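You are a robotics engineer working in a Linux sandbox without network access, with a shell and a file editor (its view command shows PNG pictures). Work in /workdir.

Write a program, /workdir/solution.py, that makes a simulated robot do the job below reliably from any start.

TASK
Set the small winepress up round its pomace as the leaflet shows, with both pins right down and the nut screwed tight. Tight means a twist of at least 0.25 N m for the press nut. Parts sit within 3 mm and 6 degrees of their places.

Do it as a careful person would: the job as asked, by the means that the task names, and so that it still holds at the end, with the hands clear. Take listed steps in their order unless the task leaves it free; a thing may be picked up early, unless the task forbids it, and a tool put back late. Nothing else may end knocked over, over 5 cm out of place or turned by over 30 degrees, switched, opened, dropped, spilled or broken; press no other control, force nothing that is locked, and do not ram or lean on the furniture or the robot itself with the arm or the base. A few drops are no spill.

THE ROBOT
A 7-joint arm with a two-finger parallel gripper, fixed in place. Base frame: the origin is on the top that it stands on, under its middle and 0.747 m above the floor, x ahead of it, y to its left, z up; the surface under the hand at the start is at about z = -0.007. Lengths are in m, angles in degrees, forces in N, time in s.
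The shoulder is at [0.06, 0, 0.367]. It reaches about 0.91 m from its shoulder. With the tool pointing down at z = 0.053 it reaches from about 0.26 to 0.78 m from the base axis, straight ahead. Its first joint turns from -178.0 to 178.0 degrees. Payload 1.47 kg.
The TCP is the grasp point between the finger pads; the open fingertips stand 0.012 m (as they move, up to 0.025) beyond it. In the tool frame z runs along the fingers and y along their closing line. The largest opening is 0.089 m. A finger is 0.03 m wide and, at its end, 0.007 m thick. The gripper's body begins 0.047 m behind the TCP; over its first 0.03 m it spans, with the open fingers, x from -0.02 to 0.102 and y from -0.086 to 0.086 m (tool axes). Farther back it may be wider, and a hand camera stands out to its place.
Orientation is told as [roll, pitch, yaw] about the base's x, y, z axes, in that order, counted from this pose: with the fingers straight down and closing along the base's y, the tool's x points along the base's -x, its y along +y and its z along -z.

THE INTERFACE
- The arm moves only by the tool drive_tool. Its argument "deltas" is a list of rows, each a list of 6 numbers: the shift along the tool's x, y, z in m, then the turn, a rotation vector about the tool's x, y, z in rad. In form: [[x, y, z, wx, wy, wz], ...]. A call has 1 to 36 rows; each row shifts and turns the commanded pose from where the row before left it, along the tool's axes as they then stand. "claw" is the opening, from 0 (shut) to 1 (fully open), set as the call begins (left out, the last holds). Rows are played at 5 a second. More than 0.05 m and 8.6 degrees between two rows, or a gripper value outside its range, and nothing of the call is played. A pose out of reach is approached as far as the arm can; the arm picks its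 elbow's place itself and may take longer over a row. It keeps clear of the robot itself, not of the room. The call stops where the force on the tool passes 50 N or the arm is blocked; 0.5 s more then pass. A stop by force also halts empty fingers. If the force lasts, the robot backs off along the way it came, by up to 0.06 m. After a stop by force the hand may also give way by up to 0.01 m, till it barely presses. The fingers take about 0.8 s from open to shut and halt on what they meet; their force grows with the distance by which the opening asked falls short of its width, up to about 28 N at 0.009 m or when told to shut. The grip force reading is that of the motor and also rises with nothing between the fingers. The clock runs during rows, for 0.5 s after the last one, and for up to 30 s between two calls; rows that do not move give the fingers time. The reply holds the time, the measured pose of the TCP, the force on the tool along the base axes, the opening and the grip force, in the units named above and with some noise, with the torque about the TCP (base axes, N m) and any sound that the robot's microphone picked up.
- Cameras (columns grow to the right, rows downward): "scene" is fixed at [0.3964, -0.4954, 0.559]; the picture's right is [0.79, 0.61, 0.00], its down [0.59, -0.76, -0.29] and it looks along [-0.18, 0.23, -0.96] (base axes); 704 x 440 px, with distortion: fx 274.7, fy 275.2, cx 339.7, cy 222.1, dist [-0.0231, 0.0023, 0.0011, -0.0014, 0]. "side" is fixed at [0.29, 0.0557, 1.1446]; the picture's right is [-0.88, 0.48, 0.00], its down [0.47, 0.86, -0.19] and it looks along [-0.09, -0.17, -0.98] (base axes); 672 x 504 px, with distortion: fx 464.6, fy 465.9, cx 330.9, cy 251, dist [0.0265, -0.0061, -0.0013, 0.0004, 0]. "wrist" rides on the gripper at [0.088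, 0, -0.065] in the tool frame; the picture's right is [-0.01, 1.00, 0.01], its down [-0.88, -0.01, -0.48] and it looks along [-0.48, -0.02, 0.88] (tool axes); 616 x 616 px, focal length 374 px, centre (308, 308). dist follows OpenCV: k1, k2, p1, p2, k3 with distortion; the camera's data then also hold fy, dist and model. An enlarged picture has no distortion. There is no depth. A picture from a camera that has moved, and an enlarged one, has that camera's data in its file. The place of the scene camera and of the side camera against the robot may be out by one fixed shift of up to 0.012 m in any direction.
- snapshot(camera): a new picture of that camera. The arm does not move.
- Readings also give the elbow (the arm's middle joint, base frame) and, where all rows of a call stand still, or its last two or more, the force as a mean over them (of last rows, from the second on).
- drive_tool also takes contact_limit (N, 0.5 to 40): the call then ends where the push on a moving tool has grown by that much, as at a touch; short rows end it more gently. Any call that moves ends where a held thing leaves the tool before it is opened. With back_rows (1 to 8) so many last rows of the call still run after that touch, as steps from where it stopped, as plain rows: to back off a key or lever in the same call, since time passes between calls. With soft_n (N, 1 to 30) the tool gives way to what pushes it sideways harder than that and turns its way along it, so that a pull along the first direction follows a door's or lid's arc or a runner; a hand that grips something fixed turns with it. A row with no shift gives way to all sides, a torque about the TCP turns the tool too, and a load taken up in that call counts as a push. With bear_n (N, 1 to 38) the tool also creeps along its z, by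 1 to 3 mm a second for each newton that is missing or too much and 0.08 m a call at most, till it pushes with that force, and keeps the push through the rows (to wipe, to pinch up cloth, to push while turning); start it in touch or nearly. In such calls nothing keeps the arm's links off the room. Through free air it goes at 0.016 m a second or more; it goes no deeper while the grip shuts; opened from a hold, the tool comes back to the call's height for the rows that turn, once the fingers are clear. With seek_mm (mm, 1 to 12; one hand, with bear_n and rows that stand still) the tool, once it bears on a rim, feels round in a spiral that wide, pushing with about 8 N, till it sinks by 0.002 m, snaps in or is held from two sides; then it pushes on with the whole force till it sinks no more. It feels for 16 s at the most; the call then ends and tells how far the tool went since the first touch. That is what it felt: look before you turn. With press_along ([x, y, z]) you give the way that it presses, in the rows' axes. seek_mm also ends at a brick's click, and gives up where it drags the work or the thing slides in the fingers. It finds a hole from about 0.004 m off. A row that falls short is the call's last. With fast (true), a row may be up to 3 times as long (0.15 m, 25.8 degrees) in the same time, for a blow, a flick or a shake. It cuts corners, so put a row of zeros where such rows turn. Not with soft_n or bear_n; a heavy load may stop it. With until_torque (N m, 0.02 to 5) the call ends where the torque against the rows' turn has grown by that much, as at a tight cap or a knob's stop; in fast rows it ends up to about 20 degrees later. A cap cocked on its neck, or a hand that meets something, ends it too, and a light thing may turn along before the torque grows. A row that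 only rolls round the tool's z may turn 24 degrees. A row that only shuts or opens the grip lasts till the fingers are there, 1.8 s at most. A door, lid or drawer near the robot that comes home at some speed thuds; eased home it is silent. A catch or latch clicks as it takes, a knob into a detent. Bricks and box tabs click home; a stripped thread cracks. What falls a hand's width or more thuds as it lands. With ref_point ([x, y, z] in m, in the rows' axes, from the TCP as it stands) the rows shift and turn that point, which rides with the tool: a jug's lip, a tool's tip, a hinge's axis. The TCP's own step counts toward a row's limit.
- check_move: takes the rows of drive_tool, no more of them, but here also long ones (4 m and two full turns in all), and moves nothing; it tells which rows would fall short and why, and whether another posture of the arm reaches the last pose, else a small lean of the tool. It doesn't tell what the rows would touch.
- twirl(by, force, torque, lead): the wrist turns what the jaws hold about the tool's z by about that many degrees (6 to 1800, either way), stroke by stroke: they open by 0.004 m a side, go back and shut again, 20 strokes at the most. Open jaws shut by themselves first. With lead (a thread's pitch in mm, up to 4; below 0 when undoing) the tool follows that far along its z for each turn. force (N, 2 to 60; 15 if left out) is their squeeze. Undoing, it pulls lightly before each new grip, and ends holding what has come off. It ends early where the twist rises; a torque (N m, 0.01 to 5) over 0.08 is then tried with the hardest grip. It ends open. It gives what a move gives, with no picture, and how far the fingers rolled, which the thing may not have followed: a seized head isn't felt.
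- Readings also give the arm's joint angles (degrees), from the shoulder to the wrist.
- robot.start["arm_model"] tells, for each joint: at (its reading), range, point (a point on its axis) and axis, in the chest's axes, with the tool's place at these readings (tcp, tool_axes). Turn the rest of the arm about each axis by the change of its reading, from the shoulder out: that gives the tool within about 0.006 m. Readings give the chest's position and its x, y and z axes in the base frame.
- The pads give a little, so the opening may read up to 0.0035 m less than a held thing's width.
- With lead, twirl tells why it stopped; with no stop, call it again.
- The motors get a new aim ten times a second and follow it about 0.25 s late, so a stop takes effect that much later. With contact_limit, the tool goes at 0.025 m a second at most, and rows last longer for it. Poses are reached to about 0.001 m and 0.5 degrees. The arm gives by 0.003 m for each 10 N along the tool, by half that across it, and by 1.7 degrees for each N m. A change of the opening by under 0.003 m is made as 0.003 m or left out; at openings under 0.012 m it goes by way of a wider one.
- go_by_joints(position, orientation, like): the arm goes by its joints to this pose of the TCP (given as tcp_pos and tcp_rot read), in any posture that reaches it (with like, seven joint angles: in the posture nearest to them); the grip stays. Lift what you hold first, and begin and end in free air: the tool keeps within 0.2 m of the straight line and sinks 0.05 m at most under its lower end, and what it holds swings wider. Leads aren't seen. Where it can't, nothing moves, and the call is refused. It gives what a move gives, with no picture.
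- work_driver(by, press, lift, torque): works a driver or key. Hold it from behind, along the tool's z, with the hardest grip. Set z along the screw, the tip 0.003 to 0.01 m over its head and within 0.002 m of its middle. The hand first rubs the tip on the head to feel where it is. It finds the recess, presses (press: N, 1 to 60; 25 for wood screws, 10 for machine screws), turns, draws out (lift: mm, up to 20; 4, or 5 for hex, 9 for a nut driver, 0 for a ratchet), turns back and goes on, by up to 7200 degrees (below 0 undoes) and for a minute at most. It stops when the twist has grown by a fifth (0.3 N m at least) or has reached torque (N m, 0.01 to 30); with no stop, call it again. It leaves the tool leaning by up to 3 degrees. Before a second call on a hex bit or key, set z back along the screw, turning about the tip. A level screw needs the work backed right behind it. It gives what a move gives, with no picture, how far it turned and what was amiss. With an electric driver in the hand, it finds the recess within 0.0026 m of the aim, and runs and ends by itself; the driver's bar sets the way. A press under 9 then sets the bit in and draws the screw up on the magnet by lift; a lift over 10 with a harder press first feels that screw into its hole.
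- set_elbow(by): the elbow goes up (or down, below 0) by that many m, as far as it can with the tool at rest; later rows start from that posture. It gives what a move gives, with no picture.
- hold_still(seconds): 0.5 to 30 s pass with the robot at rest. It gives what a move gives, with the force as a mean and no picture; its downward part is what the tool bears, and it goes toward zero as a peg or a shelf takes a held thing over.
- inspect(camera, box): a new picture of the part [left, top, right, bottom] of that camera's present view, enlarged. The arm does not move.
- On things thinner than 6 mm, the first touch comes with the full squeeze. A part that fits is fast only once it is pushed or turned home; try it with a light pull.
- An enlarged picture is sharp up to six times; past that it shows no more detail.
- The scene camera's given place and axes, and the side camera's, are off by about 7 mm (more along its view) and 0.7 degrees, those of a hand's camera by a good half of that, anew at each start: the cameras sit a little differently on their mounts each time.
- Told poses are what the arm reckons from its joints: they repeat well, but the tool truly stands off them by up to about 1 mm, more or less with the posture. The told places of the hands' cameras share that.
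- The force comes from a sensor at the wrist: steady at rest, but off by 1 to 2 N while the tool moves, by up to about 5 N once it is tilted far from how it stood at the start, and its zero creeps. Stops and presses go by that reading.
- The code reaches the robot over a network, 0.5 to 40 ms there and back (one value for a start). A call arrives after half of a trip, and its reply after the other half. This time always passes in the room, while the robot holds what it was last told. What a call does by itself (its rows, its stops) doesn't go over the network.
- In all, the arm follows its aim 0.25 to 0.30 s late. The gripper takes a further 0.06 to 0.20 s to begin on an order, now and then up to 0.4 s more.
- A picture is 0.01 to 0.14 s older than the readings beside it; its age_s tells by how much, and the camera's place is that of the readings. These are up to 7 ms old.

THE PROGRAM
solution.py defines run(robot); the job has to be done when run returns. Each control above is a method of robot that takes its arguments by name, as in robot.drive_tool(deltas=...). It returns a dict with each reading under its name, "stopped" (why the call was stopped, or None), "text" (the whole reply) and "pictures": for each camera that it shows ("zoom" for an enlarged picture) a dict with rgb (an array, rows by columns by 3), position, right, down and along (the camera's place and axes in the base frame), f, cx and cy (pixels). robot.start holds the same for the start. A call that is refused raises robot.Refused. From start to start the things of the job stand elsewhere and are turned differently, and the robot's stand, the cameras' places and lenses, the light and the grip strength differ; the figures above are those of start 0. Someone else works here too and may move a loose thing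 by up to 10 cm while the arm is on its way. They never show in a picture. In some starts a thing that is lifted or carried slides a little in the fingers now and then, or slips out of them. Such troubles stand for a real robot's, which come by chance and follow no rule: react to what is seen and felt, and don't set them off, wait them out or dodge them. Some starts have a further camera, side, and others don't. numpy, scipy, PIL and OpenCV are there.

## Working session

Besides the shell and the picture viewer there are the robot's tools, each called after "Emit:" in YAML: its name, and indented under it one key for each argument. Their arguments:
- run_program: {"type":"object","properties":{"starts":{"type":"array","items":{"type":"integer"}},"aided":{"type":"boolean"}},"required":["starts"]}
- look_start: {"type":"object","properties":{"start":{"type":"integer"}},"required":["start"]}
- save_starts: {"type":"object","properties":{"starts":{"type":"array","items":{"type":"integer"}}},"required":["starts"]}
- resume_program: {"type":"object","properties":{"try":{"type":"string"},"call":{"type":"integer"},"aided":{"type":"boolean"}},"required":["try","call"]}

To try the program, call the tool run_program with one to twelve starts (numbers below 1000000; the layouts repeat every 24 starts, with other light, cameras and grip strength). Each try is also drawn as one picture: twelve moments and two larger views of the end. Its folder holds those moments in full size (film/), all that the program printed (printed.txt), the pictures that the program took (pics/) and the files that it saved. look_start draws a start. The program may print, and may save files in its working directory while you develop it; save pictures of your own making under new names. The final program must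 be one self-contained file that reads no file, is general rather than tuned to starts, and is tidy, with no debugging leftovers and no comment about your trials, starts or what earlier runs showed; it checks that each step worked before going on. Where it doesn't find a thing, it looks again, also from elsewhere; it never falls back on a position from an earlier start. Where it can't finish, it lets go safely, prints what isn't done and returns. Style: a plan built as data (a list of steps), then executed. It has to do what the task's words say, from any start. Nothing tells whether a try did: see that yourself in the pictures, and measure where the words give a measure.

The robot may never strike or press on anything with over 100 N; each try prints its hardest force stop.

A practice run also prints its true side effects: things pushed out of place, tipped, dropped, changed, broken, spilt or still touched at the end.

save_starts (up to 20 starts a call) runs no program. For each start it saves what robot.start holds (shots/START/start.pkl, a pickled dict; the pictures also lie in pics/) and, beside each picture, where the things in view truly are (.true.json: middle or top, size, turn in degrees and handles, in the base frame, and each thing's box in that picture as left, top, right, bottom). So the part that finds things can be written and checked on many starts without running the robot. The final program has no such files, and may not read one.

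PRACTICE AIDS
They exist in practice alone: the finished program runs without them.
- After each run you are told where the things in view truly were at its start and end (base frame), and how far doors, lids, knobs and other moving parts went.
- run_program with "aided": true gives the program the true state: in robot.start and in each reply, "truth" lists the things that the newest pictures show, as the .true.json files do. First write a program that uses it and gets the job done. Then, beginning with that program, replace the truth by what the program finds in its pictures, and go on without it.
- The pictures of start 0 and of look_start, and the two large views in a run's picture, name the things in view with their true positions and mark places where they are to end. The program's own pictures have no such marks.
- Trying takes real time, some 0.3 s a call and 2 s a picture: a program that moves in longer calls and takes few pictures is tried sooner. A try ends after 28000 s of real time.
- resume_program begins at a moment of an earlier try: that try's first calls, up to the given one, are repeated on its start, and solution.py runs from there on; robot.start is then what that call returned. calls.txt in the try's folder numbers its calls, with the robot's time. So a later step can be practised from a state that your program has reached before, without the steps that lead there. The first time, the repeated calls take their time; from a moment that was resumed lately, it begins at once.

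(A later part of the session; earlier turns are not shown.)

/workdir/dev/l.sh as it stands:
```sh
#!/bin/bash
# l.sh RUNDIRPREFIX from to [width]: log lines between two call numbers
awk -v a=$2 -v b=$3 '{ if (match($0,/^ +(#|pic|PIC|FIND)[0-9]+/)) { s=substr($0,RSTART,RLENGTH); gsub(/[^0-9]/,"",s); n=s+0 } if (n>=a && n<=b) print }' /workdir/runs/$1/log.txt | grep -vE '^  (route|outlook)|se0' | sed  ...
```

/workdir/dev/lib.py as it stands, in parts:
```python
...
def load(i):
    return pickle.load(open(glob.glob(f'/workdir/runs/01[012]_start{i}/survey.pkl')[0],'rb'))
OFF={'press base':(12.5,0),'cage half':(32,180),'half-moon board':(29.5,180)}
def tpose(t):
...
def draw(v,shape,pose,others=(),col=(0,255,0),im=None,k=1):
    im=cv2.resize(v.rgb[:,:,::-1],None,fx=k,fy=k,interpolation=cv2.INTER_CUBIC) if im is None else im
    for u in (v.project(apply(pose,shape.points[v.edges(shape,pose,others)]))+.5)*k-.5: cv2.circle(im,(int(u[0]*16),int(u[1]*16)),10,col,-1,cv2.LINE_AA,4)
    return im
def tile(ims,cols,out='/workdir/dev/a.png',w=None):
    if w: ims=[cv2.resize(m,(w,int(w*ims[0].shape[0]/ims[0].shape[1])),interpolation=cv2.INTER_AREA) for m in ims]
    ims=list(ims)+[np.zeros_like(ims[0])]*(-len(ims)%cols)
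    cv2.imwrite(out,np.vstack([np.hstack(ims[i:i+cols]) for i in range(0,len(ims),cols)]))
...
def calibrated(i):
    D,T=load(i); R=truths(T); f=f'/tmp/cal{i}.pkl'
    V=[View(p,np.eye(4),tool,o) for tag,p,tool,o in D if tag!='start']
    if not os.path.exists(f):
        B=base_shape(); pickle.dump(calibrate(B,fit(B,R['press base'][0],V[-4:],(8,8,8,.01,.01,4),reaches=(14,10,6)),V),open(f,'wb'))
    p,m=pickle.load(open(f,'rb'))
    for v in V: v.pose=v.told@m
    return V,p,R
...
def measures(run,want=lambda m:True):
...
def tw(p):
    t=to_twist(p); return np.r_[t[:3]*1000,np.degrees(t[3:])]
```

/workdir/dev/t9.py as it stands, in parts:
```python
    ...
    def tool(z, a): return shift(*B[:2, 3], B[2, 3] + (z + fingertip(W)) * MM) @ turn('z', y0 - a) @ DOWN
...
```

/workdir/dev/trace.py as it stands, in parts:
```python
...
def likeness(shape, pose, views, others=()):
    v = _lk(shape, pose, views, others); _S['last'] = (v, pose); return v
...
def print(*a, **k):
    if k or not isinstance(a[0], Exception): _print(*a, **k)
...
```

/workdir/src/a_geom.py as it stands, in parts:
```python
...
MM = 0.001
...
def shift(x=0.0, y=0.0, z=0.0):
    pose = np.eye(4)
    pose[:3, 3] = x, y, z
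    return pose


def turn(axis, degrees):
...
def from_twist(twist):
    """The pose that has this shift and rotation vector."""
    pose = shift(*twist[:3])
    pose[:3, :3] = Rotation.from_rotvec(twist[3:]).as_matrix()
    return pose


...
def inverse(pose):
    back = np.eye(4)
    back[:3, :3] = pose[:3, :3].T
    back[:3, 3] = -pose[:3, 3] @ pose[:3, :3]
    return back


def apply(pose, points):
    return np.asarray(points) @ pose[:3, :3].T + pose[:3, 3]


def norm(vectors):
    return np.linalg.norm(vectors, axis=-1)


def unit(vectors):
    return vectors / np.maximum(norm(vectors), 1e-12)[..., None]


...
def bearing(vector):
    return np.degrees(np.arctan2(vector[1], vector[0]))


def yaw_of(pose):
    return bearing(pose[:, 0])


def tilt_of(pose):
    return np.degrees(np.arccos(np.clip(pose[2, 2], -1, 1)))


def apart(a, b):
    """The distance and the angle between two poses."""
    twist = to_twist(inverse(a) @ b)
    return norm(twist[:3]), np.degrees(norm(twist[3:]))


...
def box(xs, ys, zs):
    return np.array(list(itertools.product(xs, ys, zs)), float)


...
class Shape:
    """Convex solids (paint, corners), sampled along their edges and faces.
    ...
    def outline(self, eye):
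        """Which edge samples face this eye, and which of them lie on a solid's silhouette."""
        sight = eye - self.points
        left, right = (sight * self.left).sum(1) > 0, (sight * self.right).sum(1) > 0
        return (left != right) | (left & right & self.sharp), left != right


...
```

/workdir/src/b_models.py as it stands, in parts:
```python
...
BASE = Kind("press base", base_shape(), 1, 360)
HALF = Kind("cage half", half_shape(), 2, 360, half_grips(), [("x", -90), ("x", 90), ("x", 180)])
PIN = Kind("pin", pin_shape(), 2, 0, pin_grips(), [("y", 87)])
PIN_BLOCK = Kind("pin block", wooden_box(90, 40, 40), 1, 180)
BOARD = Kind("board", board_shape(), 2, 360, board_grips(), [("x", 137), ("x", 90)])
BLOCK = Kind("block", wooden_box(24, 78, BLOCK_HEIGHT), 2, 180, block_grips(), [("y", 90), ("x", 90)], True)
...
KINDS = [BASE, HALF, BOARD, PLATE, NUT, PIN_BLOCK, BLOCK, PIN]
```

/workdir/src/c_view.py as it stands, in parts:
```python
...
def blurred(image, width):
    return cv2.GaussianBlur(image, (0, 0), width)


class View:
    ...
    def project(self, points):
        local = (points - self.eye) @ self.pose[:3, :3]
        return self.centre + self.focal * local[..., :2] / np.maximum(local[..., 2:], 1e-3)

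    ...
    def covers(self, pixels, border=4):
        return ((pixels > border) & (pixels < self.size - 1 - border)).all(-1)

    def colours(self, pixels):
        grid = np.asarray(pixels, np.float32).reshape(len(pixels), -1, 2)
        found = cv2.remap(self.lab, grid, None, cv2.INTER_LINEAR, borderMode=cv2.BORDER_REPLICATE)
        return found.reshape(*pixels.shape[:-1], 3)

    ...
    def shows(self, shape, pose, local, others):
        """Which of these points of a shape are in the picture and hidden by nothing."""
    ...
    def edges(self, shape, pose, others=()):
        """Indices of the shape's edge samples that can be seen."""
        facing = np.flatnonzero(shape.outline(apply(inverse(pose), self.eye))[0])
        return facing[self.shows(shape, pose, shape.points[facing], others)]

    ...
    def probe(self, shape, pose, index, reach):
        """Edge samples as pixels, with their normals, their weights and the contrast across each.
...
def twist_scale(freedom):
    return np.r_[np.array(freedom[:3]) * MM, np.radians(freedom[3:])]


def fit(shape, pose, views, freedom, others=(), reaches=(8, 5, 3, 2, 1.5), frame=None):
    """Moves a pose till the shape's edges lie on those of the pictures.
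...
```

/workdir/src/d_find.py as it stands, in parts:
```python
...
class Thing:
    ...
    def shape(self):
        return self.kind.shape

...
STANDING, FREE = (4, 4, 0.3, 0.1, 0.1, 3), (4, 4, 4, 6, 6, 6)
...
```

```bash
cd /workdir && sed -n 303,418p src/g_job.py; cat dev/sub.py; ls runs | tr '\n' ' '
```

```text
        return move, None

    def bring(self, step, seat):
        """Brings the held thing along the step's way to where it enters its seat; backs out where it is stopped."""
        for _ in range(3):
            for count, offset in enumerate(step.way[:step.entry + 1]):
                free = self.carry(self.at(seat, *offset), 4 * MM, contact_limit=3)
                self.sight()
                if not free and norm(self.offset(seat) - offset[:3]) > 2:
                    break
                self.poise(self.at(seat, *offset), 1.0)
            else:
                return
            for offset in step.way[:count][::-1]:
                self.carry(self.at(seat, *offset), contact_limit=8)
        raise Trouble(f"something is in the way of the {step.kind.name}")

    def advance(self, step):
        """Moves one part of a step: to its seat if that can be done with one grip."""
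        scene = self.scene
        for thing in [thing for thing in scene.lost if thing.kind is step.kind]:
            self.seek(thing)
        loose = [thing for thing in scene.all_of(step.kind) if thing.seat is None]
        move, seat = min((self.plan(step, thing) for thing in loose), key=lambda plan: plan[0].cost)
        thing, before = move.thing, {thing: thing.middle for thing in scene.things}
        self.review(thing)
        if thing in scene.lost or any(norm(other.middle - before[other]) > 4 * MM for other in before):
            return
        self.grasp(move)
        if move.lifts:
            self.lift()
            self.sight()
        if seat is None and move.lifts:
            self.park(move.way)
        elif seat is None:
            self.carry(shift(z=MM) @ move.way[-1], contact_limit=6)
            self.let_go()
        else:
            if move.lifts:
                self.travel(move.way[0] @ inverse(thing.local))
                self.bring(step, self.turned_to(thing, seat))
            thing.nudges = 0 if move.lifts else thing.nudges + 1
            step.action(self, self.turned_to(thing, seat))
            self.inspect(thing)

    def inspect(self, *things):
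        """Looks at the press and notes which parts sit in their places."""
        self.review(*things, self.base)
        covered = False
        for step in PLAN[::-1]:
            for thing in self.scene.all_of(step.kind):
                thing.seat = self.seat_near(thing, 5 if covered else step.slack + 0.5 * thing.nudges, 4)
                if thing.kind is NUT and not self.tight:
                    thing.seat = None
                if thing.seat is not None:
                    thing.give_to(self.base)
            covered |= len(self.free_seats(step)) < len(step.seats)

    def recover(self):
        """Empties the hand and finds out how the press stands."""
        self.free_hand()
        if self.base in self.scene.lost:
            self.survey()
        self.inspect()


FEELERS = np.vstack([[[0, 0]], arc(0.9, 0, sides=6)[:-1, :2], arc(1.8, 0, sides=12)[:-1, :2]])
FORK, CATCH, PITCH, TWIST = 70, 57.0, 2.0, 0.45


def set_in(job, seat):
    """Sets the held part down in its seat."""
    job.lower(seat, 2.5 if job.held.kind is PIN else 5.0)
    job.let_go(job.base)


def slide_in(job, seat):
    """Slides the held half home on the tray's floor, so that its lugs pass those of its mate."""
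    job.set_down()
    job.carry(job.at(seat, z=job.offset(seat)[2] - 0.4), 3 * MM, contact_limit=6)
    job.sight()
    job.poise(job.at(seat, z=job.offset(seat)[2] + 0.4), 0.35)
    job.let_go(job.base)


def tighten(arm, unloaded):
    """Turns on by small steps till the twist at rest is ample; False if it does not get so."""
    for _ in range(24):
        arm.follow([arm.aim @ turn("z", 1.5)], rest=3)
        if arm.twist - unloaded > TWIST:
            return True
    return False


def screw_on(job, seat):
    """Sets the held nut on the spindle and turns it down by its handle, half a turn at a time.

    The fingers stand FORK millimetres open; they meet the handle's two arms at CATCH degrees from its line.
    """
    arm, nut = job.arm, job.held
    if job.offset(seat)[2] > 13:
        job.lower(seat, 13)
    job.let_go(job.base)
    angle, distance = job.kinematics.to_polar(job.base.pose @ DOWN)[:2]

    def fork(height, spin):
        return np.array([angle, distance, nut.pose[2, 3] + (height + fingertip(FORK)) * MM, spin, 0, 0])

    arm.set_fingers(FORK)
    for _ in range(20):
        if not job.scene.measure(nut, [arm.look()], (0.4, 0.4, 1, 0.3, 0.3, 5)):
            raise Trouble("the nut is not on the spindle as it was")
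        first = (yaw_of(nut.pose) - angle - CATCH + 70) % 180 - 70
        job.sweep_to(fork(38, first + 12))
        if not arm.line(job.kinematics.from_polar(fork(10, first + 12)), contact_limit=5, rest=2):
            arm.rise(0.03)
def sub(p, *pairs):
    p='/workdir/'+p; s=open(p).read()
    for a,b in zip(pairs[::2],pairs[1::2]):
        if '…' in a:
            x,y=a.split('…'); assert s.count(x)==1,(p,x,s.count(x)); i=s.index(x); j=s.index(y,i+len(x)) if y else len(s); s=s[:i]+b+s[j:]
        else:
            assert s.count(a)==1,(p,a,s.count(a)); s=s.replace(a,b)
    open(p,'w').write(s)
003_start2 004_start2 005_start2 007_start2 008_start2 009_start2 010_start0 010_start1 010_start2 010_start3 011_start10 011_start11 011_start12 011_start13 011_start14 011_start15 011_start4 011_start5 011_start6 011_start7 011_start8 011_start9 012_start16 012_start17 012_start18 012_start19 012_start20 012_start21 012_start22 012_start23 013_start2 014_start0 014_start14 014_start21 015_start0 015_start14 015_start21 016_start0 017_start2 017_start5 018_start5 019_start2 020_start1 020_start17 020_start22 020_start5 
```

```bash
cd /workdir && cat > dev/v1.py <<'E'
exec(open('/workdir/dev/lib.py').read())
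ims=[]
for run in ['020_start22']:
    for m in measures(run, lambda m: m['kind']=='pin' and m['n'] in (118,127,183,190,311)):
        for v in m['V'][-1:]:
            K=m['K']; p=m['after']; c=v.project(apply(p,K.shape.middle)); 
            im=draw(v,K.shape,p,m['O'],k=3); raw=cv2.resize(v.rgb[:,:,::-1],None,fx=3,fy=3,interpolation=cv2.INTER_CUBIC)
            ext=max(np.ptp(v.project(apply(p,K.shape.cloud)),axis=0).max()*3*.7,100)
            for I in (raw,im): ims.append(cv2.resize(cv2.getRectSubPix(I,(int(2*ext),int(2*ext)),tuple(c*3)),(300,300),interpolation=cv2.INTER_AREA))
            print(m['n'],m['held'],m['ok'],round(m['like'],2),len(m['V']))
tile(ims[:20],4)
E
OMP_NUM_THREADS=1 python3 dev/v1.py
```

```text
118 False True 0.73 2
118 False False 0.48 2
127 False False 0.31 1
183 False False 0.49 1
190 False False 0.4 2
311 False True 0.58 2
311 False False 0.48 2
```

View /workdir/dev/a.png

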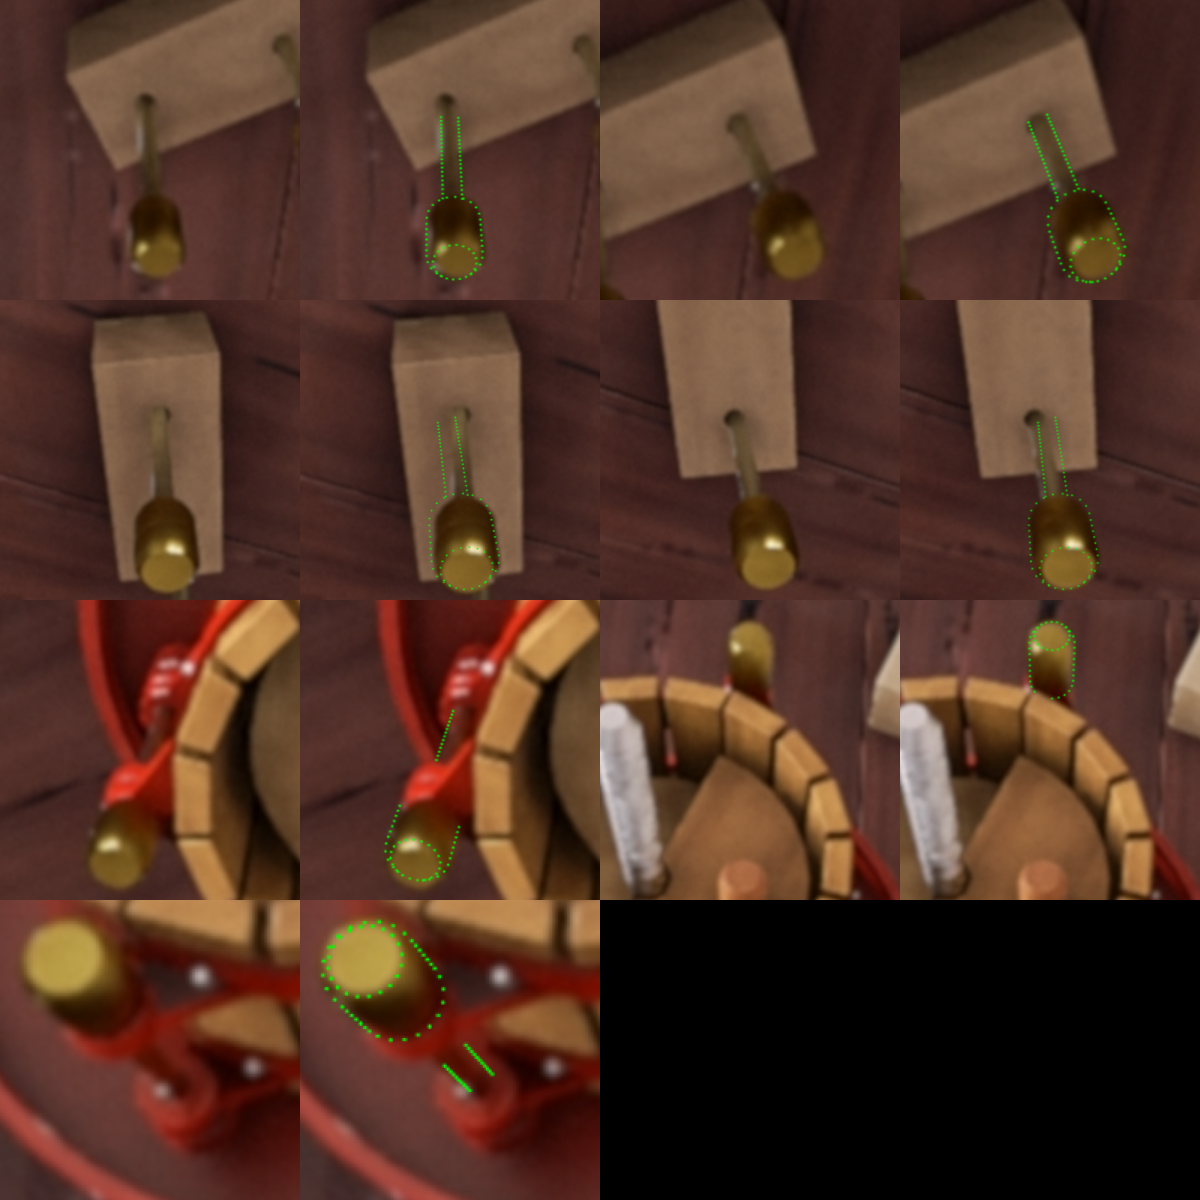

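```bash
cd /workdir && cat > dev/v2.py <<'E'
exec(open('/workdir/dev/lib.py').read())
NM={'locking pin':PIN,'cage half':HALF,'half-moon board':BOARD}
for i in range(24):
    V,base,R=calibrated(i)
    q=[];r=[]
    for v in V:
        g=lambda im:np.sqrt(sum((cv2.Sobel(im,-1,*o,scale=1/8)**2).sum(2) for o in((1,0),(0,1))))
        a=g(v.lab); b=g(blurred(v.lab,2)); q.append([*np.percentile(a,[50,90,99]),np.median(v.lab[...,0])]); s=a>np.percentile(a,99.5); r.append(np.median(a[s]/b[s]))
    r=np.median(r); sig=2/np.sqrt(r*r-1)
    out=[]
    O=[(BASE.shape,base),(PIN_BLOCK.shape,R['pin block'][0])]+[(HALF.shape,p) for p in R['cage half']]
    for n,ps in R.items():
        K=next((k for k in KINDS if n.endswith(k.name)),None)
        if K not in (PIN,BLOCK,BOARD): continue
        l=[]
        for p in ps:
            vs=[v for v in V if v.covers(v.project(apply(p,K.shape.middle)),10)]
            l.append(likeness(K.shape,fit(K.shape,p,vs,STANDING if K is not PIN else (3,3,.5,2,2,.1),O,(6,4,3,2)),vs,O))
        out.append((K.name,round(float(min(l)),2)))
    print(i,np.mean(q,0).round(1),np.std(q,0).round(1)[:3],f'sig{sig:.2f}',*[b for a,b in sorted(out)])
E
OMP_NUM_THREADS=1 python3 dev/v2.py
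```

```text
0 [ 0.7  4.6 15.4 39.3] [0.  0.6 2.3] sig1.10 0.92 0.81 0.83
1 [ 0.7  3.9 13.2 32.9] [0.1 0.4 2.5] sig1.09 0.92 0.71 0.79
2 [ 0.7  4.  13.4 33.8] [0.  0.5 1.5] sig1.29 0.86 0.73 0.75
3 [ 0.7  5.2 19.8 35.4] [0.1 0.6 2.6] sig0.89 0.95 0.85 0.89
4 [ 1.   4.2 14.7 26.8] [0.  0.4 1.5] sig1.18 0.9 0.72 0.75
5 [ 0.8  4.4 15.3 33.4] [0.  0.5 2.1] sig1.04 0.93 0.77 0.82
6 [ 0.7  5.3 19.9 37.9] [0.  0.6 2.8] sig0.90 0.93 0.87 0.79
7 [ 0.6  4.6 17.1 36.9] [0.1 0.4 1.7] sig1.01 0.87 0.78 0.84
8 [ 1.   5.3 17.4 43.4] [0.1 0.7 2.3] sig1.04 0.91 0.79 0.78
9 [ 1.1  4.9 17.1 40.8] [0.  0.7 2.3] sig1.04 0.9 0.79 0.81
10 [ 0.6  4.6 15.4 35.4] [0.  0.6 2.3] sig1.06 0.94 0.61 0.83
11 [ 0.7  5.4 19.8 37.9] [0.1 0.6 2.6] sig0.94 0.91 0.87 0.86
12 [ 0.9  3.9 12.3 32.9] [0.  0.6 2.2] sig1.17 0.81 0.73 0.58
13 [ 0.7  4.5 16.9 36.3] [0.  0.5 2.1] sig0.95 0.89 0.84 0.88
14 [ 0.6  3.8 13.4 34.3] [0.1 0.4 2.2] sig1.29 0.9 0.67 0.7
15 [ 0.6  3.8 12.7 30.8] [0.  0.4 0.8] sig1.26 0.88 0.76 0.72
16 [ 1.   5.5 19.7 35.8] [0.  0.5 2.8] sig0.88 0.94 0.77 0.87
17 [ 0.8  4.4 16.2 32.3] [0.  0.6 2.1] sig1.03 0.85 0.75 0.81
18 [ 0.8  4.7 16.3 33.1] [0.1 0.5 2. ] sig1.09 0.91 0.79 0.86
19 [ 0.7  4.2 13.3 37.6] [0.  0.4 1.7] sig1.14 0.88 0.71 0.66
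20 [ 0.8  4.4 14.8 43.4] [0.  0.5 1.9] sig1.11 0.94 0.82 0.81
21 [ 0.8  5.1 17.8 40.8] [0.1 0.5 3.2] sig0.90 0.9 0.82 0.89
22 [ 0.6  4.4 12.9 29.8] [0.  0.5 1.3] sig1.42 0.78 0.67 0.71
23 [ 0.8  5.3 18.1 43.2] [0.1 0.5 3.2] sig0.93 0.91 0.83 0.87
```

```bash
cd /workdir && cat > dev/v3.py <<'E'
exec(open('/workdir/dev/lib.py').read())
def cols(shape,pose,views,others,paint):
    H=[]
    for view in views:
        facing=(unit(apply(inverse(pose),view.eye)-shape.spots)*shape.normals).sum(1)>0.4
        index=np.flatnonzero(facing&(shape.paints==paint)); index=index[view.shows(shape,pose,shape.spots[index],others)]
        if len(index):
            light,*tint=view.colours(view.project(apply(pose,shape.spots[index]))).T
            H.append(np.c_[bearing(tint),100*np.hypot(*tint)/(light+16)])
    return np.vstack(H) if H else np.zeros((0,2))
f=lambda H:' '.join(str(np.percentile(H[:,k],[15,50,85]).round().astype(int)) for k in (0,1))
for i in range(0,24,2):
    V,base,R=calibrated(i)
    O=[(BASE.shape,base),(PIN_BLOCK.shape,R['pin block'][0])]+[(HALF.shape,p) for p in R['cage half']]
    print(i,'brass',f(np.vstack([cols(PIN.shape,p,V,O,'brass') for p in R['locking pin']])),'half',f(cols(HALF.shape,R['cage half'][0],V,O[:2],'wood')),'blk',f(cols(PIN_BLOCK.shape,R['pin block'][0],V,O[:1],'wood')))
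for run in ['020_start22','020_start1','020_start17','017_start2','017_start5']:
    for held in (0,1):
        H=[cols(PIN.shape,m['after'],m['V'],m['O'],'brass') for m in measures(run,lambda m:m['kind']=='pin' and m['held']==held and m['n']<330)]
        if H: print(run,held,len(H),f(np.vstack(H)))
E
OMP_NUM_THREADS=1 python3 dev/v3.py
```

```text
0 brass [47 60 69] [46 57 71] half [61 66 67] [43 47 50] blk [60 65 67] [34 36 45]
2 brass [61 74 87] [46 56 69] half [63 67 72] [45 51 54] blk [71 76 79] [35 37 42]
4 brass [55 71 78] [49 60 71] half [64 71 76] [39 46 50] blk [72 77 82] [35 38 44]
6 brass [44 52 62] [50 65 83] half [43 50 55] [47 54 62] blk [61 66 70] [39 44 50]
8 brass [49 55 60] [50 69 89] half [44 48 54] [58 73 80] blk [47 51 54] [43 49 73]
10 brass [56 71 79] [47 63 82] half [53 62 67] [44 49 55] blk [77 87 91] [32 34 40]
12 brass [51 61 67] [57 71 91] half [53 56 59] [50 55 60] blk [59 63 66] [33 37 50]
14 brass [52 63 71] [39 52 62] half [58 62 64] [46 50 54] blk [70 72 75] [30 31 33]
16 brass [54 65 74] [51 69 88] half [52 63 68] [48 55 61] blk [72 76 80] [39 42 48]
18 brass [62 74 78] [53 57 67] half [67 73 81] [51 58 63] blk [84 88 93] [38 42 45]
20 brass [55 66 81] [40 51 71] half [60 67 73] [37 43 51] blk [66 69 73] [27 32 37]
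22 brass [54 76 84] [45 57 65] half [61 66 69] [54 65 70] blk [61 64 65] [33 35 39]
020_start22 0 24 [58 75 82] [56 65 78]
020_start22 1 6 [58 76 84] [ 9 58 68]
020_start1 0 13 [52 62 70] [62 73 84]
020_start1 1 6 [48 61 70] [11 54 75]
020_start17 0 18 [65 78 87] [54 65 79]
020_start17 1 6 [63 80 86] [ 7 62 76]
017_start2 0 14 [60 76 85] [51 61 71]
017_start2 1 6 [57 71 84] [ 7 51 70]
017_start5 0 5 [53 66 76] [44 60 74]
017_start5 1 25 [45 65 81] [ 7 46 77]
```

```bash
cd /workdir && cat > dev/v4.py <<'E'
exec(open('/workdir/dev/lib.py').read())
rng=np.random.default_rng(0)
def sig(v):
    if not hasattr(v,'sg'):
        g=lambda im:np.sqrt(sum((cv2.Sobel(im,-1,*o,scale=1/8)**2).sum(2) for o in((1,0),(0,1))))
        a=g(v.lab); b=g(blurred(v.lab,2)); s=a>np.percentile(a,99.5); r=np.median(a[s]/b[s]); v.sg=(2/np.sqrt(r*r-1),np.median(a),np.percentile(a,99),np.median(v.lab[...,0]))
    return v.sg
def feats(shape,pose,views,others):
    F=[];C=[]
    for view in views:
        index=view.edges(shape,pose,others)
        if len(index)<8: continue
        slack=np.clip(round(1.2*MM*view.focal/norm(apply(pose,shape.middle)-view.eye))/2,1,3)
        _,_,w,c=view.probe(shape,pose,index,slack); lo,mi,hi=c[:,:-2],c[:,1:-1],c[:,2:]
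        peak=np.where((mi>=lo)&(mi>hi),mi,0).max(1)
        F.append(np.c_[peak,w,shape.outline(apply(inverse(pose),view.eye))[1][index],shape.points[index,2],c.max(1),np.tile(sig(view),(len(w),1))])
        facing=(unit(apply(inverse(pose),view.eye)-shape.spots)*shape.normals).sum(1)>0.4
        ix=np.flatnonzero(facing)[::1 if shape is PIN.shape else 3]; ix=ix[view.shows(shape,pose,shape.spots[ix],others)]
        if len(ix):
            light,*tint=view.colours(view.project(apply(pose,shape.spots[ix]))).T
            C+=list(zip(shape.paints[ix],bearing(tint),np.hypot(*tint)/(light+16)))
    return (np.vstack(F) if F else np.zeros((0,9))),C
def err(m,p):
    T=[t for t in m['truth'] if t['name'].endswith(m['kind'])]; c=apply(p,m['K'].shape.middle)
    return min([norm(c-t['centre']) for t in T],default=np.nan)*1000
for run in sys.argv[1:]:
    D=[]
    for m in measures(run,lambda m:m['kind'] not in('press base','pin block')):
        K=m['K']; sh=K.shape; p=m['after']; O=m['O']
        fr=FREE if m.get('find') else m['args'][0][0]; frame=m['args'][0][1] if not m.get('find') and len(m['args'][0])>1 else None
        if not m['ok'] and not m.get('find'): p=fit(sh,p,m['V'],fr,O,(10,7,5,3,2,1.5),frame)
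        e=err(m,p)
        if e<3.8: D.append((run,m['n'],K.name,m['held'],len(m['V']),1,*feats(sh,p,m['V'],O)))
        elif e>8: D.append((run,m['n'],K.name,m['held'],len(m['V']),-1,*feats(sh,p,m['V'],O)))
        if e<3.8 and not m['held']:
            for k in range(3):
                q=turn('z',rng.uniform(0,360))[:3,0]*rng.uniform(.015,.08); q=fit(sh,shift(*q)@p,m['V'],STANDING if k else FREE,O,(10,7,5,3,2,1.5))
                if apart(p,q)[0]>.008: D.append((run,m['n'],K.name,m['held'],len(m['V']),0,*feats(sh,q,m['V'],O)))
    pickle.dump(D,open(f'/tmp/feat_{run}.pkl','wb'))
E
(time OMP_NUM_THREADS=1 python3 dev/v4.py 020_start22 020_start1 020_start17 017_start2 017_start5) 2>&1 | tail -4
```

```text
real	2m3.157s
user	2m3.341s
sys	0m0.835s
```

```bash
cd /workdir && cat > dev/v5.py <<'E'
import glob,pickle,numpy as np,sys
np.set_printoptions(suppress=True,precision=2,linewidth=170)
D=[d for f in glob.glob('/tmp/feat_*.pkl') for d in pickle.load(open(f,'rb'))]
P={"red": (5, 52, 0.45, 9), "wood": (35, 125, 0.08, 0.9), "grey": (-180, 180, 0, 0.3)}
def score(d,gain=0,shaft=1,brass=0,base=.6,k=.6,lo=.7,hi=3,inner=.5,P=P):
    F,C=d[6:]; pk=F[:,0]*(np.clip(F[:,5]/.95,1,1.7) if gain&1 else 1)*(np.clip(56/(F[:,8]+16),1,1.4) if gain&2 else 1)
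    w=F[:,1]*np.where(F[:,2]>0,1,inner)*(np.where(F[:,3]<.095,shaft,1) if d[2]=='pin' else 1)
    s=w@np.clip((pk-lo)/(hi-lo),0,1)/(w.sum()+2)
    Q=dict(P,**({'brass':(42,110,.38,9)} if brass else {}))
    r=[Q[p][0]<=h<=Q[p][1] and Q[p][2]<=c<=Q[p][3] for p,h,c in C if p in Q]
    return s*(min(1,base+k*np.mean(r)) if r else 1)
def rep(kinds,**kw):
    print(kw)
    for k in kinds:
        pos=[score(d,**kw) for d in D if d[2]==k and d[5]==1 and not d[3]]; h=[score(d,**kw) for d in D if d[2]==k and d[5]==1 and d[3]]; neg=[score(d,**kw) for d in D if d[2]==k and d[5]==0]
        print(f'  {k:10}',len(pos),np.percentile(pos,[0,5,50]),'held',np.percentile(h,[0,5,50]),'neg',len(neg),np.percentile(neg,[50,95,99,100]))
if __name__=='__main__':
    A=['pin','cage half','board','block','plate','nut']
    rep(A); rep(A,gain=3,shaft=.4,brass=1,base=.35,k=1)
    for kw in [dict(gain=1),dict(gain=3),dict(gain=3,shaft=.2,brass=1,base=.35,k=1),dict(gain=3,shaft=1,brass=1,base=.35,k=1),dict(gain=1,shaft=.4,brass=1,base=.2,k=1.3,hi=2.2)]: rep(['pin'],**kw)
E
OMP_NUM_THREADS=1 python3 dev/v5.py
```

```text
{}
  pin        145 [0.45 0.56 0.69] held [0.69 0.79 0.93] neg 435 [0.12 0.31 0.41 0.72]
  cage half  75 [0.63 0.64 0.71] held [0.79 0.8  0.87] neg 225 [0.09 0.21 0.25 0.35]
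  board      92 [0.68 0.71 0.79] held [0.81 0.84 0.88] neg 269 [0.09 0.25 0.32 0.38]
  block      52 [0.7  0.79 0.95] held [0.79 0.83 0.92] neg 156 [0.16 0.52 0.65 0.83]
  plate      42 [0.65 0.75 0.86] held [0.82 0.83 0.89] neg 122 [0.09 0.21 0.25 0.26]
  nut        63 [0.43 0.67 0.82] held [0.39 0.87 0.91] neg 189 [0.15 0.25 0.31 0.34]
{'gain': 3, 'shaft': 0.4, 'brass': 1, 'base': 0.35, 'k': 1}
  pin        145 [0.48 0.59 0.72] held [0.72 0.76 0.84] neg 435 [0.06 0.32 0.44 0.72]
  cage half  75 [0.67 0.69 0.75] held [0.81 0.83 0.88] neg 225 [0.12 0.25 0.29 0.39]
  board      92 [0.73 0.76 0.84] held [0.85 0.86 0.9 ] neg 269 [0.12 0.3  0.36 0.4 ]
  block      52 [0.71 0.83 0.95] held [0.83 0.87 0.95] neg 156 [0.18 0.53 0.65 0.84]
  plate      42 [0.67 0.78 0.88] held [0.87 0.87 0.91] neg 122 [0.1  0.25 0.3  0.31]
  nut        63 [0.45 0.68 0.83] held [0.4  0.89 0.93] neg 189 [0.14 0.29 0.34 0.41]
{'gain': 1}
  pin        145 [0.49 0.57 0.71] held [0.77 0.81 0.94] neg 435 [0.14 0.32 0.43 0.72]
{'gain': 3}
  pin        145 [0.5  0.58 0.72] held [0.8  0.81 0.94] neg 435 [0.15 0.34 0.45 0.72]
{'gain': 3, 'shaft': 0.2, 'brass': 1, 'base': 0.35, 'k': 1}
  pin        145 [0.48 0.59 0.72] held [0.69 0.76 0.84] neg 435 [0.06 0.32 0.44 0.72]
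{'gain': 3, 'shaft': 1, 'brass': 1, 'base': 0.35, 'k': 1}
  pin        145 [0.5  0.58 0.72] held [0.75 0.76 0.85] neg 435 [0.07 0.32 0.43 0.72]
{'gain': 1, 'shaft': 0.4, 'brass': 1, 'base': 0.2, 'k': 1.3, 'hi': 2.2}
  pin        145 [0.48 0.59 0.72] held [0.71 0.77 0.86] neg 435 [0.04 0.32 0.44 0.72]
```

```bash
cd /workdir && cat > dev/v1.py <<'E'
exec(open('/workdir/dev/lib.py').read())
ims=[]
for m in measures('020_start5', lambda m: m['held'] and 40<m['n']<=53):
    v=m['V'][0]; K=m['K']; p=m['before']; fr=v.tool@m['anchor']
    T=min([t for t in m['truth'] if t['name']=='cage half'],key=lambda t:norm(apply(p,K.shape.middle)-t['centre']))
    print(m['n'],m['ok'],m['like'],(apply(p,K.shape.middle)-T['centre'])*1000,T['tilt'],tilt_of(p),T['yaw'],yaw_of(p))
    if m['n']==53 and not ims:
        res=[]
        for a in range(-24,25,4):
          for x in (-6,0,6):
            s=fr@shift(x*MM)@turn('y',a); q=fit(K.shape,s@inverse(fr)@p,[v],(4,.3,4,.8,4,6),m['O'],(10,7,5,3,2,1.5),s); res.append((likeness(K.shape,q,[v],m['O']),a,x,q))
        res.sort(key=lambda r:-r[0])
        for r in res[:6]: print(r[:3],tw(inverse(fr)@r[3]@inverse(p)@fr))
        ims+=[draw(v,K.shape,p,m['O']),draw(v,K.shape,res[0][3],m['O'])]
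tile(ims,2)
E
OMP_NUM_THREADS=1 python3 dev/v1.py; dev/l.sh 020_start5 40 54 170
```

```text
49 True 0.8835855988814908 [ 0.23 -0.71  0.04] 0 0.09758003409933759 -61.0 119.13351152974823
53 False 0.25588230767228876 [6.82 3.75 2.6 ] 8 0.26211181999184835 102.0 -76.84481243903582
(np.float64(0.38531249391717787), 0, 0) [ 0.19 -0.62  5.08  3.41  0.26 -0.96]
(np.float64(0.38387380790830794), 4, 0) [ 2.53  0.08  0.9   3.18  2.26 -0.42]
(np.float64(0.38169684396502584), 16, -6) [-6.43 -0.3  -0.75  0.4  14.13  0.6 ]
(np.float64(0.37646189015399845), -4, 0) [ 0.51 -0.41  1.18  4.01 -2.6  -1.42]
(np.float64(0.3622830552796853), 20, -6) [-6.45 -0.21  2.66  0.21 18.86 -0.29]
(np.float64(0.3597931733770258), 4, 6) [ 3.24 -0.43  4.84  2.31  5.98  0.06]
53 False 0.25588230767228876 [6.82 3.75 2.6 ] 8 0.26211181999184835 102.0 -76.84481243903582
#40 64.9 dr6 {claw: 1.0} T[218.1 28.3 265.6 139.9 -7.5 6.2] F[-0.2,-0.6,0.7] Mz0.01 o88.8 g0 
pic41x2 cage half 0.87 d=[0.2 0.1 -0.1 -0.1 0.1 0] at[248.6 25.1 -0.4 -164.0 0 0] err[-1.0 -0.4 -0.2] yaw0.3 tilt 0.1/0
pic41x2 nut 0.78 d=[-0.1 0.1 -0.1 0 0 0] at[260.2 -204.2 0.1 136.8 0 0.1] err[0.7 0 -0.1] yaw0.2 tilt 0/0
pic41x2 pin block 0.94 d=[-0.5 0.2 0 0 0 0] at[407.3 -177.0 0.1 84.4 0 0.1] err[0.2 0.2 0.1] yaw-0.3 tilt 0/0
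pic41x2 pin 0.84 d=[0.6 -0.9 0 -0.6 -0.5 0] at[405.3 -202.4 5.2 84.4 -0.6 -0.4] err[0.4 -0.1 0.6] yaw89.7 tilt 0.8/1
PIC41x2 pin 0.86 d=[-1.8 0.9 -0.1 0.4 0.6 0] at[412.1 -153.1 5.1 84.3 0.5 0.6] err[0.2 -1.3 0.6] yaw60.7 tilt 0.7/2
grasp [''] (next call 42)
#43 69.7 dr18 {claw: 0.25} T[295.7 -29.6 168.0 16.3 24.1 7.0] F[-0.4,1.4,0] Mz0.02 o21.6 g0 [-54,64,-16,44,13,99,-5] 
pic44x1 cage half 0.81 d=[-0.5 0.1 0 0 0 -0.2] at[249.1 25.2 -0.4 -164.2 0 0] err[-0.8 -0.8 -0.2] yaw0.1 tilt 0.1/0
#45 71.0 dr2 T[287.3 -31.5 150.0 15.8 24.1 6.8] F[-0.3,0.8,-0.5] Mz0.02 o21.6 g0 
#46 73.5 dr10 {cl4} T[271.5 -37.4 116.1 15.8 24.1 6.8] F[-0.2,1.1,-0.7] Mz0.03 o21.6 g0 
#47 74.6 dr1 {claw: 0} T[271.4 -37.0 114.8 15.8 24.1 6.9] F[-0.2,1.5,-0.5] Mz0.03 o12.9 g28 
#48 76.0 dr4 {cl12} H[249.0 25.2 19.8 -164.2 0 0] F[-0.4,1.0,-2.7] Mz0.01 o12.9 g28 
pic49x1 cage half (held) 0.88 d=[-0.1 0 -0.2 0 -0.2 -0.1] at[248.6 25.2 20.2 -164.2 0.2 0] err[0.2 -0.5 0.3] yaw0.2 tilt 0.2/0
#51 84.0 dr32 H[0 22.0 90.4 -0.2 0.2 -0.1] F[-0.1,-1.4,-1.5] Mz0.02 o12.0 g28 [-24,-8,-2,153,-49,26,-86] 
#52 84.8 dr1 {cl3} H[-0.1 22.0 90.4 -0.2 0.2 -0.1] F[0,-1.2,-1.8] Mz0.01 o12.0 g28 
PIC53x1 cage half (held) FAIL 0.26 d=[0 0 0 0 0 0] at[-0.1 22.0 90.4 -0.2 0.2 -0.1] err[6.8 3.7 2.6] yaw1.2 tilt 0.3/8
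PIC53x1 cage half (held) FAIL 0.26 d=[0 0 0 0 0 0] at[-0.1 22.0 90.4 -0.2 0.2 -0.1] err[6.8 3.7 2.6] yaw1.2 tilt 0.3/8
!! advance: the cage half is not in the fingers as it was
recover [] (next call 54)
#54 86.9 dr4 {cl12} H[-0.5 21.3 110.5 -0.2 0.2 -0.1] F[0.1,-0.7,-1.5] Mz0.0 o12.0 g28 
aside ['cage half', ''] (next call 55)
choose cost 15.0 g124 w12 pick[-30 394 225 133 26 0] put[-53 595 114 -127 26 0] cpu 0.1
park [''] (next call 55)
```

View /workdir/dev/a.png

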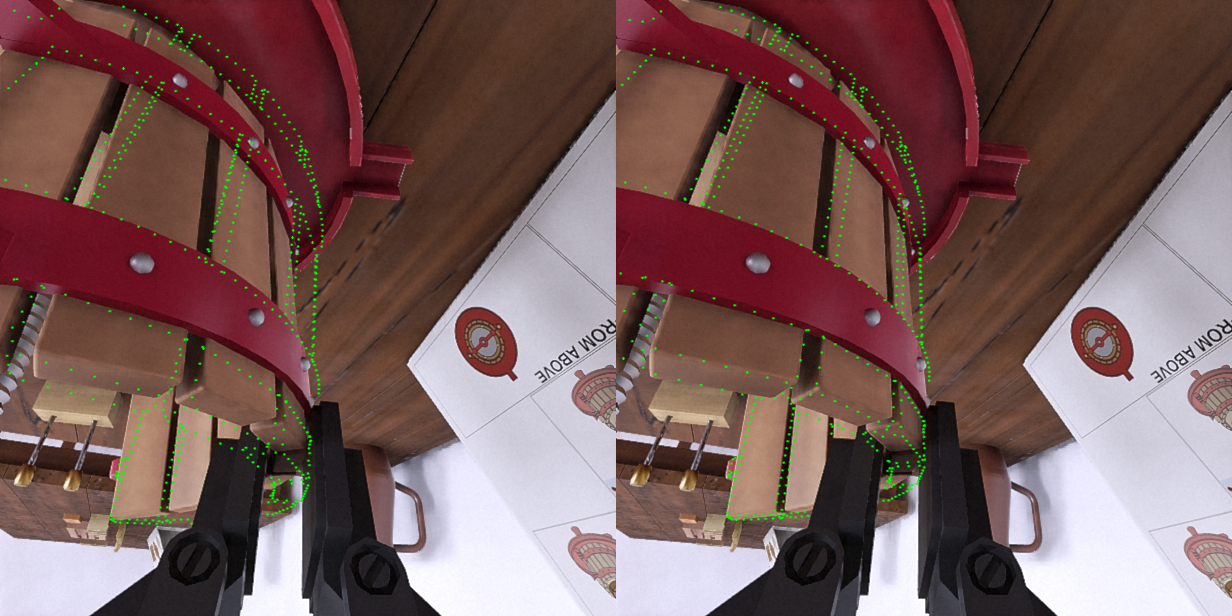

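```bash
cd /workdir && cat > dev/v1.py <<'E'
exec(open('/workdir/dev/lib.py').read())
ims=[]; rng=np.random.default_rng(0)
m=next(measures('020_start5', lambda m: m['held'] and m['n']==53))
v=m['V'][0]; K=m['K']; p=m['before']; fr=v.tool@m['anchor']
res=[]; F=(3,1,3,5,6,4); t0=time.time()
for k in range(60):
    n=rng.normal(size=6)*(k>0); s=fr@from_twist(n*twist_scale(F)); q=fit(K.shape,s@inverse(fr)@p,[v],F,m['O'],(14,10,7,5,3,2,1.5),s); res.append((round(likeness(K.shape,q,[v],m['O']),2),k,n*F,q))
res.sort(key=lambda r:-r[0]); print((time.time()-t0)/60)
for r in res[:8]: print(*r[:3],tw(inverse(fr)@r[3]@inverse(p)@fr))
T=min([t for t in m['truth'] if t['name']=='cage half'],key=lambda t:norm(apply(p,K.shape.middle)-t['centre'])); q=res[0][3]
print((apply(q,K.shape.middle)-T['centre'])*1000,T['tilt'],tilt_of(q))
E
OMP_NUM_THREADS=1 python3 dev/v1.py; grep -h 'PIC.*(held)' runs/0{17,18,19,20}_*/log.txt | grep -v FAIL | sed -E 's/ at\[[^]]*\]//; s/\(held\)//' | cut -c1-120 | head -50
```

```text
0.0456676443417867
0.88 0 [ 0. -0.  0.  0. -0.  0.] [ 1.23 -1.45  8.47  7.03  1.04 -2.78]
0.88 5 [-3.03 -0.21 -0.48  2.7   1.29  1.42] [ 1.2  -1.46  8.47  7.03  1.07 -2.78]
0.88 10 [-1.31 -1.17  5.22 -2.48  1.97 -1.03] [ 1.19 -1.46  8.49  7.03  1.07 -2.77]
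0.88 27 [-1.59 -0.24  5.45 -0.25  0.52 -5.95] [ 1.2  -1.46  8.49  7.04  1.07 -2.78]
0.88 42 [ 3.2  -0.92  2.41  4.26 -4.01  0.65] [ 1.21 -1.46  8.48  7.03  1.05 -2.77]
0.88 52 [ 3.69 -1.11  3.09  0.88 -4.83 -1.16] [ 1.22 -1.46  8.48  7.04  1.04 -2.77]
0.87 55 [ 0.88 -1.51  1.93 -1.15  2.15 -1.36] [ 1.21 -1.46  8.48  7.03  1.05 -2.77]
0.77 51 [-0.44 -0.63  0.17  2.06 -1.58 -1.85] [ 1.67 -1.    5.64  6.96  0.2  -2.79]
[ 0.26  0.74 -0.78] 8 7.437958801950481
  PIC220x1 pin  0.85 d=[-0.2 -0.0 0.9 0.3 2.0 0.0] err[0.1 -0.5 -1.3] yaw82.2 tilt 2.1/1
  PIC304x1 board  0.86 d=[-3.9 -0.0 0.1 -0.0 2.2 0.0] err[3.1 0.1 2.8] yaw-0.3 tilt 2.2/1
  PIC319x1 board  0.88 d=[-0.1 0.0 3.9 0.0 0.9 -0.7] err[5.3 0.7 -0.4] yaw0.2 tilt 1.2/0
  PIC375x1 board  0.88 d=[0.1 -0.0 0.6 0.3 -4.8 -0.3] err[-0.9 -1.0 -0.3] yaw-0.0 tilt 4.5/4
  PIC399x1 board  0.84 d=[-0.7 -0.0 -0.4 0.5 3.5 2.9] err[-0.6 -0.3 -0.1] yaw0.4 tilt 3.3/3
  PIC434x1 block  0.94 d=[-1.7 0.0 1.7 -0.1 0.9 -0.1] err[-0.9 -2.1 -1.5] yaw-0.3 tilt 0.8/0
  PIC439x1 block  0.88 d=[-0.2 0.0 4.0 0.2 1.2 0.2] err[-0.0 2.7 -1.8] yaw-0.0 tilt 1.1/1
  PIC448x1 block  0.92 d=[1.2 0.0 0.3 -0.1 -2.8 -0.1] err[-0.8 1.6 -2.6] yaw-0.3 tilt 2.9/1
  PIC552x1 nut  0.92 d=[-0.3 0.2 3.8 -0.1 -0.8 0.1] err[-0.3 0.3 -1.2] yaw-0.0 tilt 0.7/1
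  PIC562x1 nut  0.92 d=[-0.2 -0.1 -0.9 -0.2 3.1 -0.1] err[0.5 0.5 -1.2] yaw0.1 tilt 0.8/0
  PIC604x1 nut  0.90 d=[1.1 0.1 2.1 0.3 1.2 0.1] err[0.4 0.2 -0.2] yaw-0.1 tilt 1.4/0
  PIC130x1 pin  0.91 d=[0.9 0.2 2.2 -0.1 -0.1 0.3] err[0.2 0.4 -0.3] yaw44.0 tilt 0.3/0
  PIC299x1 board  0.81 d=[0.5 -0.1 1.0 0.5 -2.3 -0.2] err[-0.5 0.8 -0.0] yaw0.1 tilt 2.3/3
  PIC328x1 block  0.84 d=[-3.1 0.0 1.5 -0.0 1.2 -0.1] err[-0.0 -2.9 -0.7] yaw0.5 tilt 1.3/0
  PIC332x1 block  0.90 d=[0.7 -0.1 1.2 0.1 -3.2 0.1] err[-1.9 3.2 -2.3] yaw0.5 tilt 3.1/1
  PIC395x1 block  0.97 d=[-2.9 0.0 1.3 -0.1 1.8 -0.1] err[-1.7 -3.6 -2.0] yaw0.0 tilt 1.7/0
  PIC404x1 block  0.92 d=[1.2 -0.1 -0.1 0.0 -4.0 0.1] err[1.1 -1.7 -1.4] yaw-0.4 tilt 4.0/2
  PIC53x1 cage half  0.92 d=[0.7 -0.5 -0.6 0.5 0.1 -2.4] err[2.1 -2.5 -0.4] yaw0.4 tilt 0.9/1
  PIC97x1 cage half  0.89 d=[0.3 -0.1 1.9 0.3 2.5 -0.1] err[0.5 -1.2 -1.0] yaw0.0 tilt 2.6/3
  PIC336x1 block  0.97 d=[-2.3 -0.1 1.3 -0.0 1.4 -0.1] err[-1.1 -0.2 -3.5] yaw0.0 tilt 1.4/0
  PIC411x1 block  0.85 d=[0.3 0.1 0.4 -0.3 -3.8 -0.5] err[-0.3 2.2 -3.3] yaw0.8 tilt 3.6/1
  PIC464x1 plate  0.83 d=[0.5 -0.2 0.2 -0.1 -2.8 0.1] err[0.7 -0.6 -2.4] yaw-31.3 tilt 2.8/0
  PIC468x1 plate  0.92 d=[0.7 -0.2 -1.1 -0.1 2.3 -0.0] err[1.4 -1.6 -0.5] yaw-31.0 tilt 2.3/3
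  PIC158x1 pin  0.86 d=[-0.3 0.0 0.6 0.1 2.2 -0.3] err[1.4 -0.3 -0.0] yaw61.2 tilt 2.3/3
  PIC58x1 cage half  0.62 d=[0.3 -0.7 7.3 5.1 0.4 -1.9] err[1.0 2.0 -0.4] yaw-0.2 tilt 5.4/7
  PIC171x1 cage half  0.97 d=[-0.8 -1.7 -0.4 -1.4 -0.0 0.4] err[0.7 -0.2 -0.3] yaw0.2 tilt 89.9/90
  PIC174x1 cage half  0.89 d=[-0.8 -0.2 0.2 -0.0 -3.5 0.2] err[0.9 -0.3 0.4] yaw-0.1 tilt 3.5/4
```

```bash
cd /workdir && cat > dev/v1.py <<'E'
exec(open('/workdir/dev/lib.py').read())
ims=[]
for run,n in (('020_start1',328),('020_start17',336)):
    m=next(measures(run, lambda m: m['held'] and m['n']==n)); v=m['V'][0]; K=m['K']
    print([ {k:t[k] for k in t if k in('size','foot_top_z','centre')} for t in m['truth'] if t['name'].endswith('block')],m['table'])
    c=v.project(apply(m['before'],K.shape.middle)); im=draw(v,K.shape,m['before'],m['O'],k=2); im=draw(v,K.shape,m['after'],m['O'],col=(255,0,0),im=im,k=2)
    ims.append(cv2.getRectSubPix(im,(700,400),tuple(c*2)))
tile(ims,2)
E
OMP_NUM_THREADS=1 python3 dev/v1.py
```

```text
[{'centre': [0.249, 0.407, 0.031], 'size': [0.024, 0.078, 0.034], 'foot_top_z': [0.014, 0.048]}, {'centre': [0.023, 0.433, 0.011], 'size': [0.024, 0.078, 0.034], 'foot_top_z': [-0.006, 0.028]}] -0.0059567788238864584
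[{'centre': [0.286, -0.019, 0.011], 'size': [0.024, 0.078, 0.034], 'foot_top_z': [-0.006, 0.028]}, {'centre': [0.299, 0.086, 0.031], 'size': [0.024, 0.078, 0.034], 'foot_top_z': [0.014, 0.048]}] -0.0077987127675996
```

View /workdir/dev/a.png

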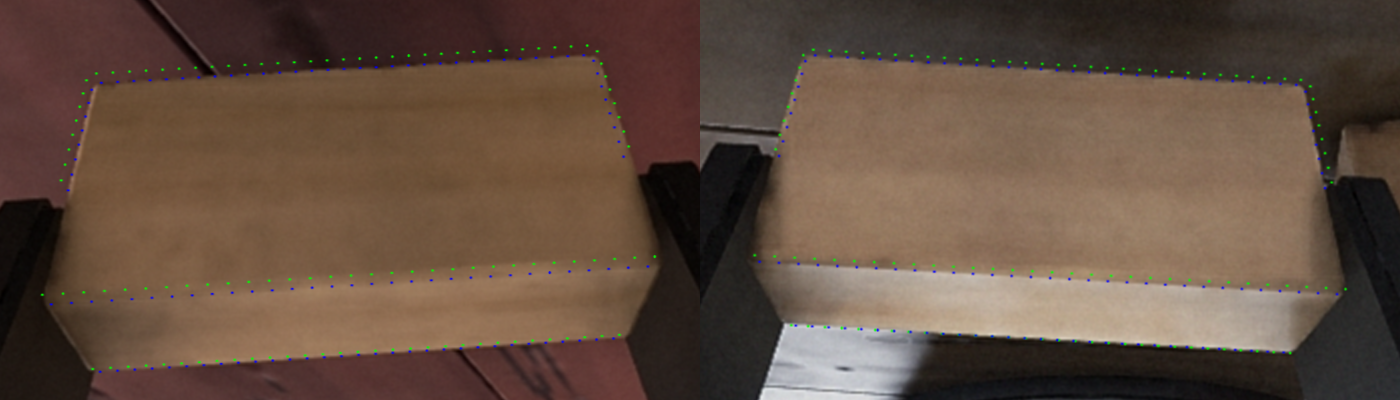

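```bash
cd /workdir && cat > dev/v1.py <<'E'
exec(open('/workdir/dev/lib.py').read())
M=[(r,m) for r in ('020_start1','020_start17','017_start2') for m in measures(r,lambda m:m['kind']=='block' and m['held'])]
first=[];last=(None,-99)
for r,m in M:
    if r!=last[0] or m['n']-last[1]>25: first.append(m)
    last=(r,m['n'])
for e in (0,.4,.55,.7):
    sh=Shape([("wood", box([-12+e,12-e],[-39+e,39-e],[e,34-e]))]); D=[]
    for m in first:
        fr=m['V'][0].tool@m['anchor']; q=fit(sh,m['before'],m['V'],(2,.3,2,.8,4,3),m['O'],(10,7,5,3,2,1.5),fr)
        D.append([*tw(inverse(fr)@q@inverse(m['before'])@fr)[[0,2,4]],likeness(sh,q,m['V'],m['O'])])
    print(e,len(D),np.median(D,0),np.std(D,0))
E
OMP_NUM_THREADS=1 python3 dev/v1.py; for k in 'cage half' pin board plate nut; do grep -h -A1 '{cl12}' runs/0{17,20}_*/log.txt | grep "$k (held)" | grep -v FAIL| sed -E 's/.*d=\[([^]]*)\].*/\1/' | python3 -c "
import sys,numpy as np
a=np.loadtxt(sys.stdin,ndmin=2); print('$k',len(a),np.median(a,0).round(1),a.std(0).round(1))"; done
```

```text
0 6 [-2.01  1.28  1.27  0.96] [0.87 0.26 1.09 0.06]
0.4 6 [ 0.23 -0.8   1.08  0.94] [0.82 0.22 1.02 0.03]
0.55 6 [ 0.81 -1.34  0.97  0.94] [0.98 0.33 1.03 0.04]
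0.7 6 [ 1.41 -1.92  0.82  0.94] [1.11 0.43 0.99 0.05]
cage half 11 [ 0.  -0.1  0.2  0.1  0.  -0.1] [0.6 0.8 0.5 0.5 0.2 0.9]
pin 6 [-0.2  0.  -0.  -0.1 -0.8  0. ] [0.5 0.1 0.4 0.5 0.4 0.4]
board 6 [-0.2 -0.1  0.2  0.2  0.1 -0.1] [0.6 0.2 0.5 0.4 0.3 0.3]
plate 2 [ 0.1 -0.   0.4 -0.2 -1.3 -0. ] [0.4 0.2 0.2 0.  1.4 0.2]
nut 2 [-0.4 -0.2  0.6  0.  -0.4  0. ] [0.1 0.  0.2 0.  0.2 0. ]
```

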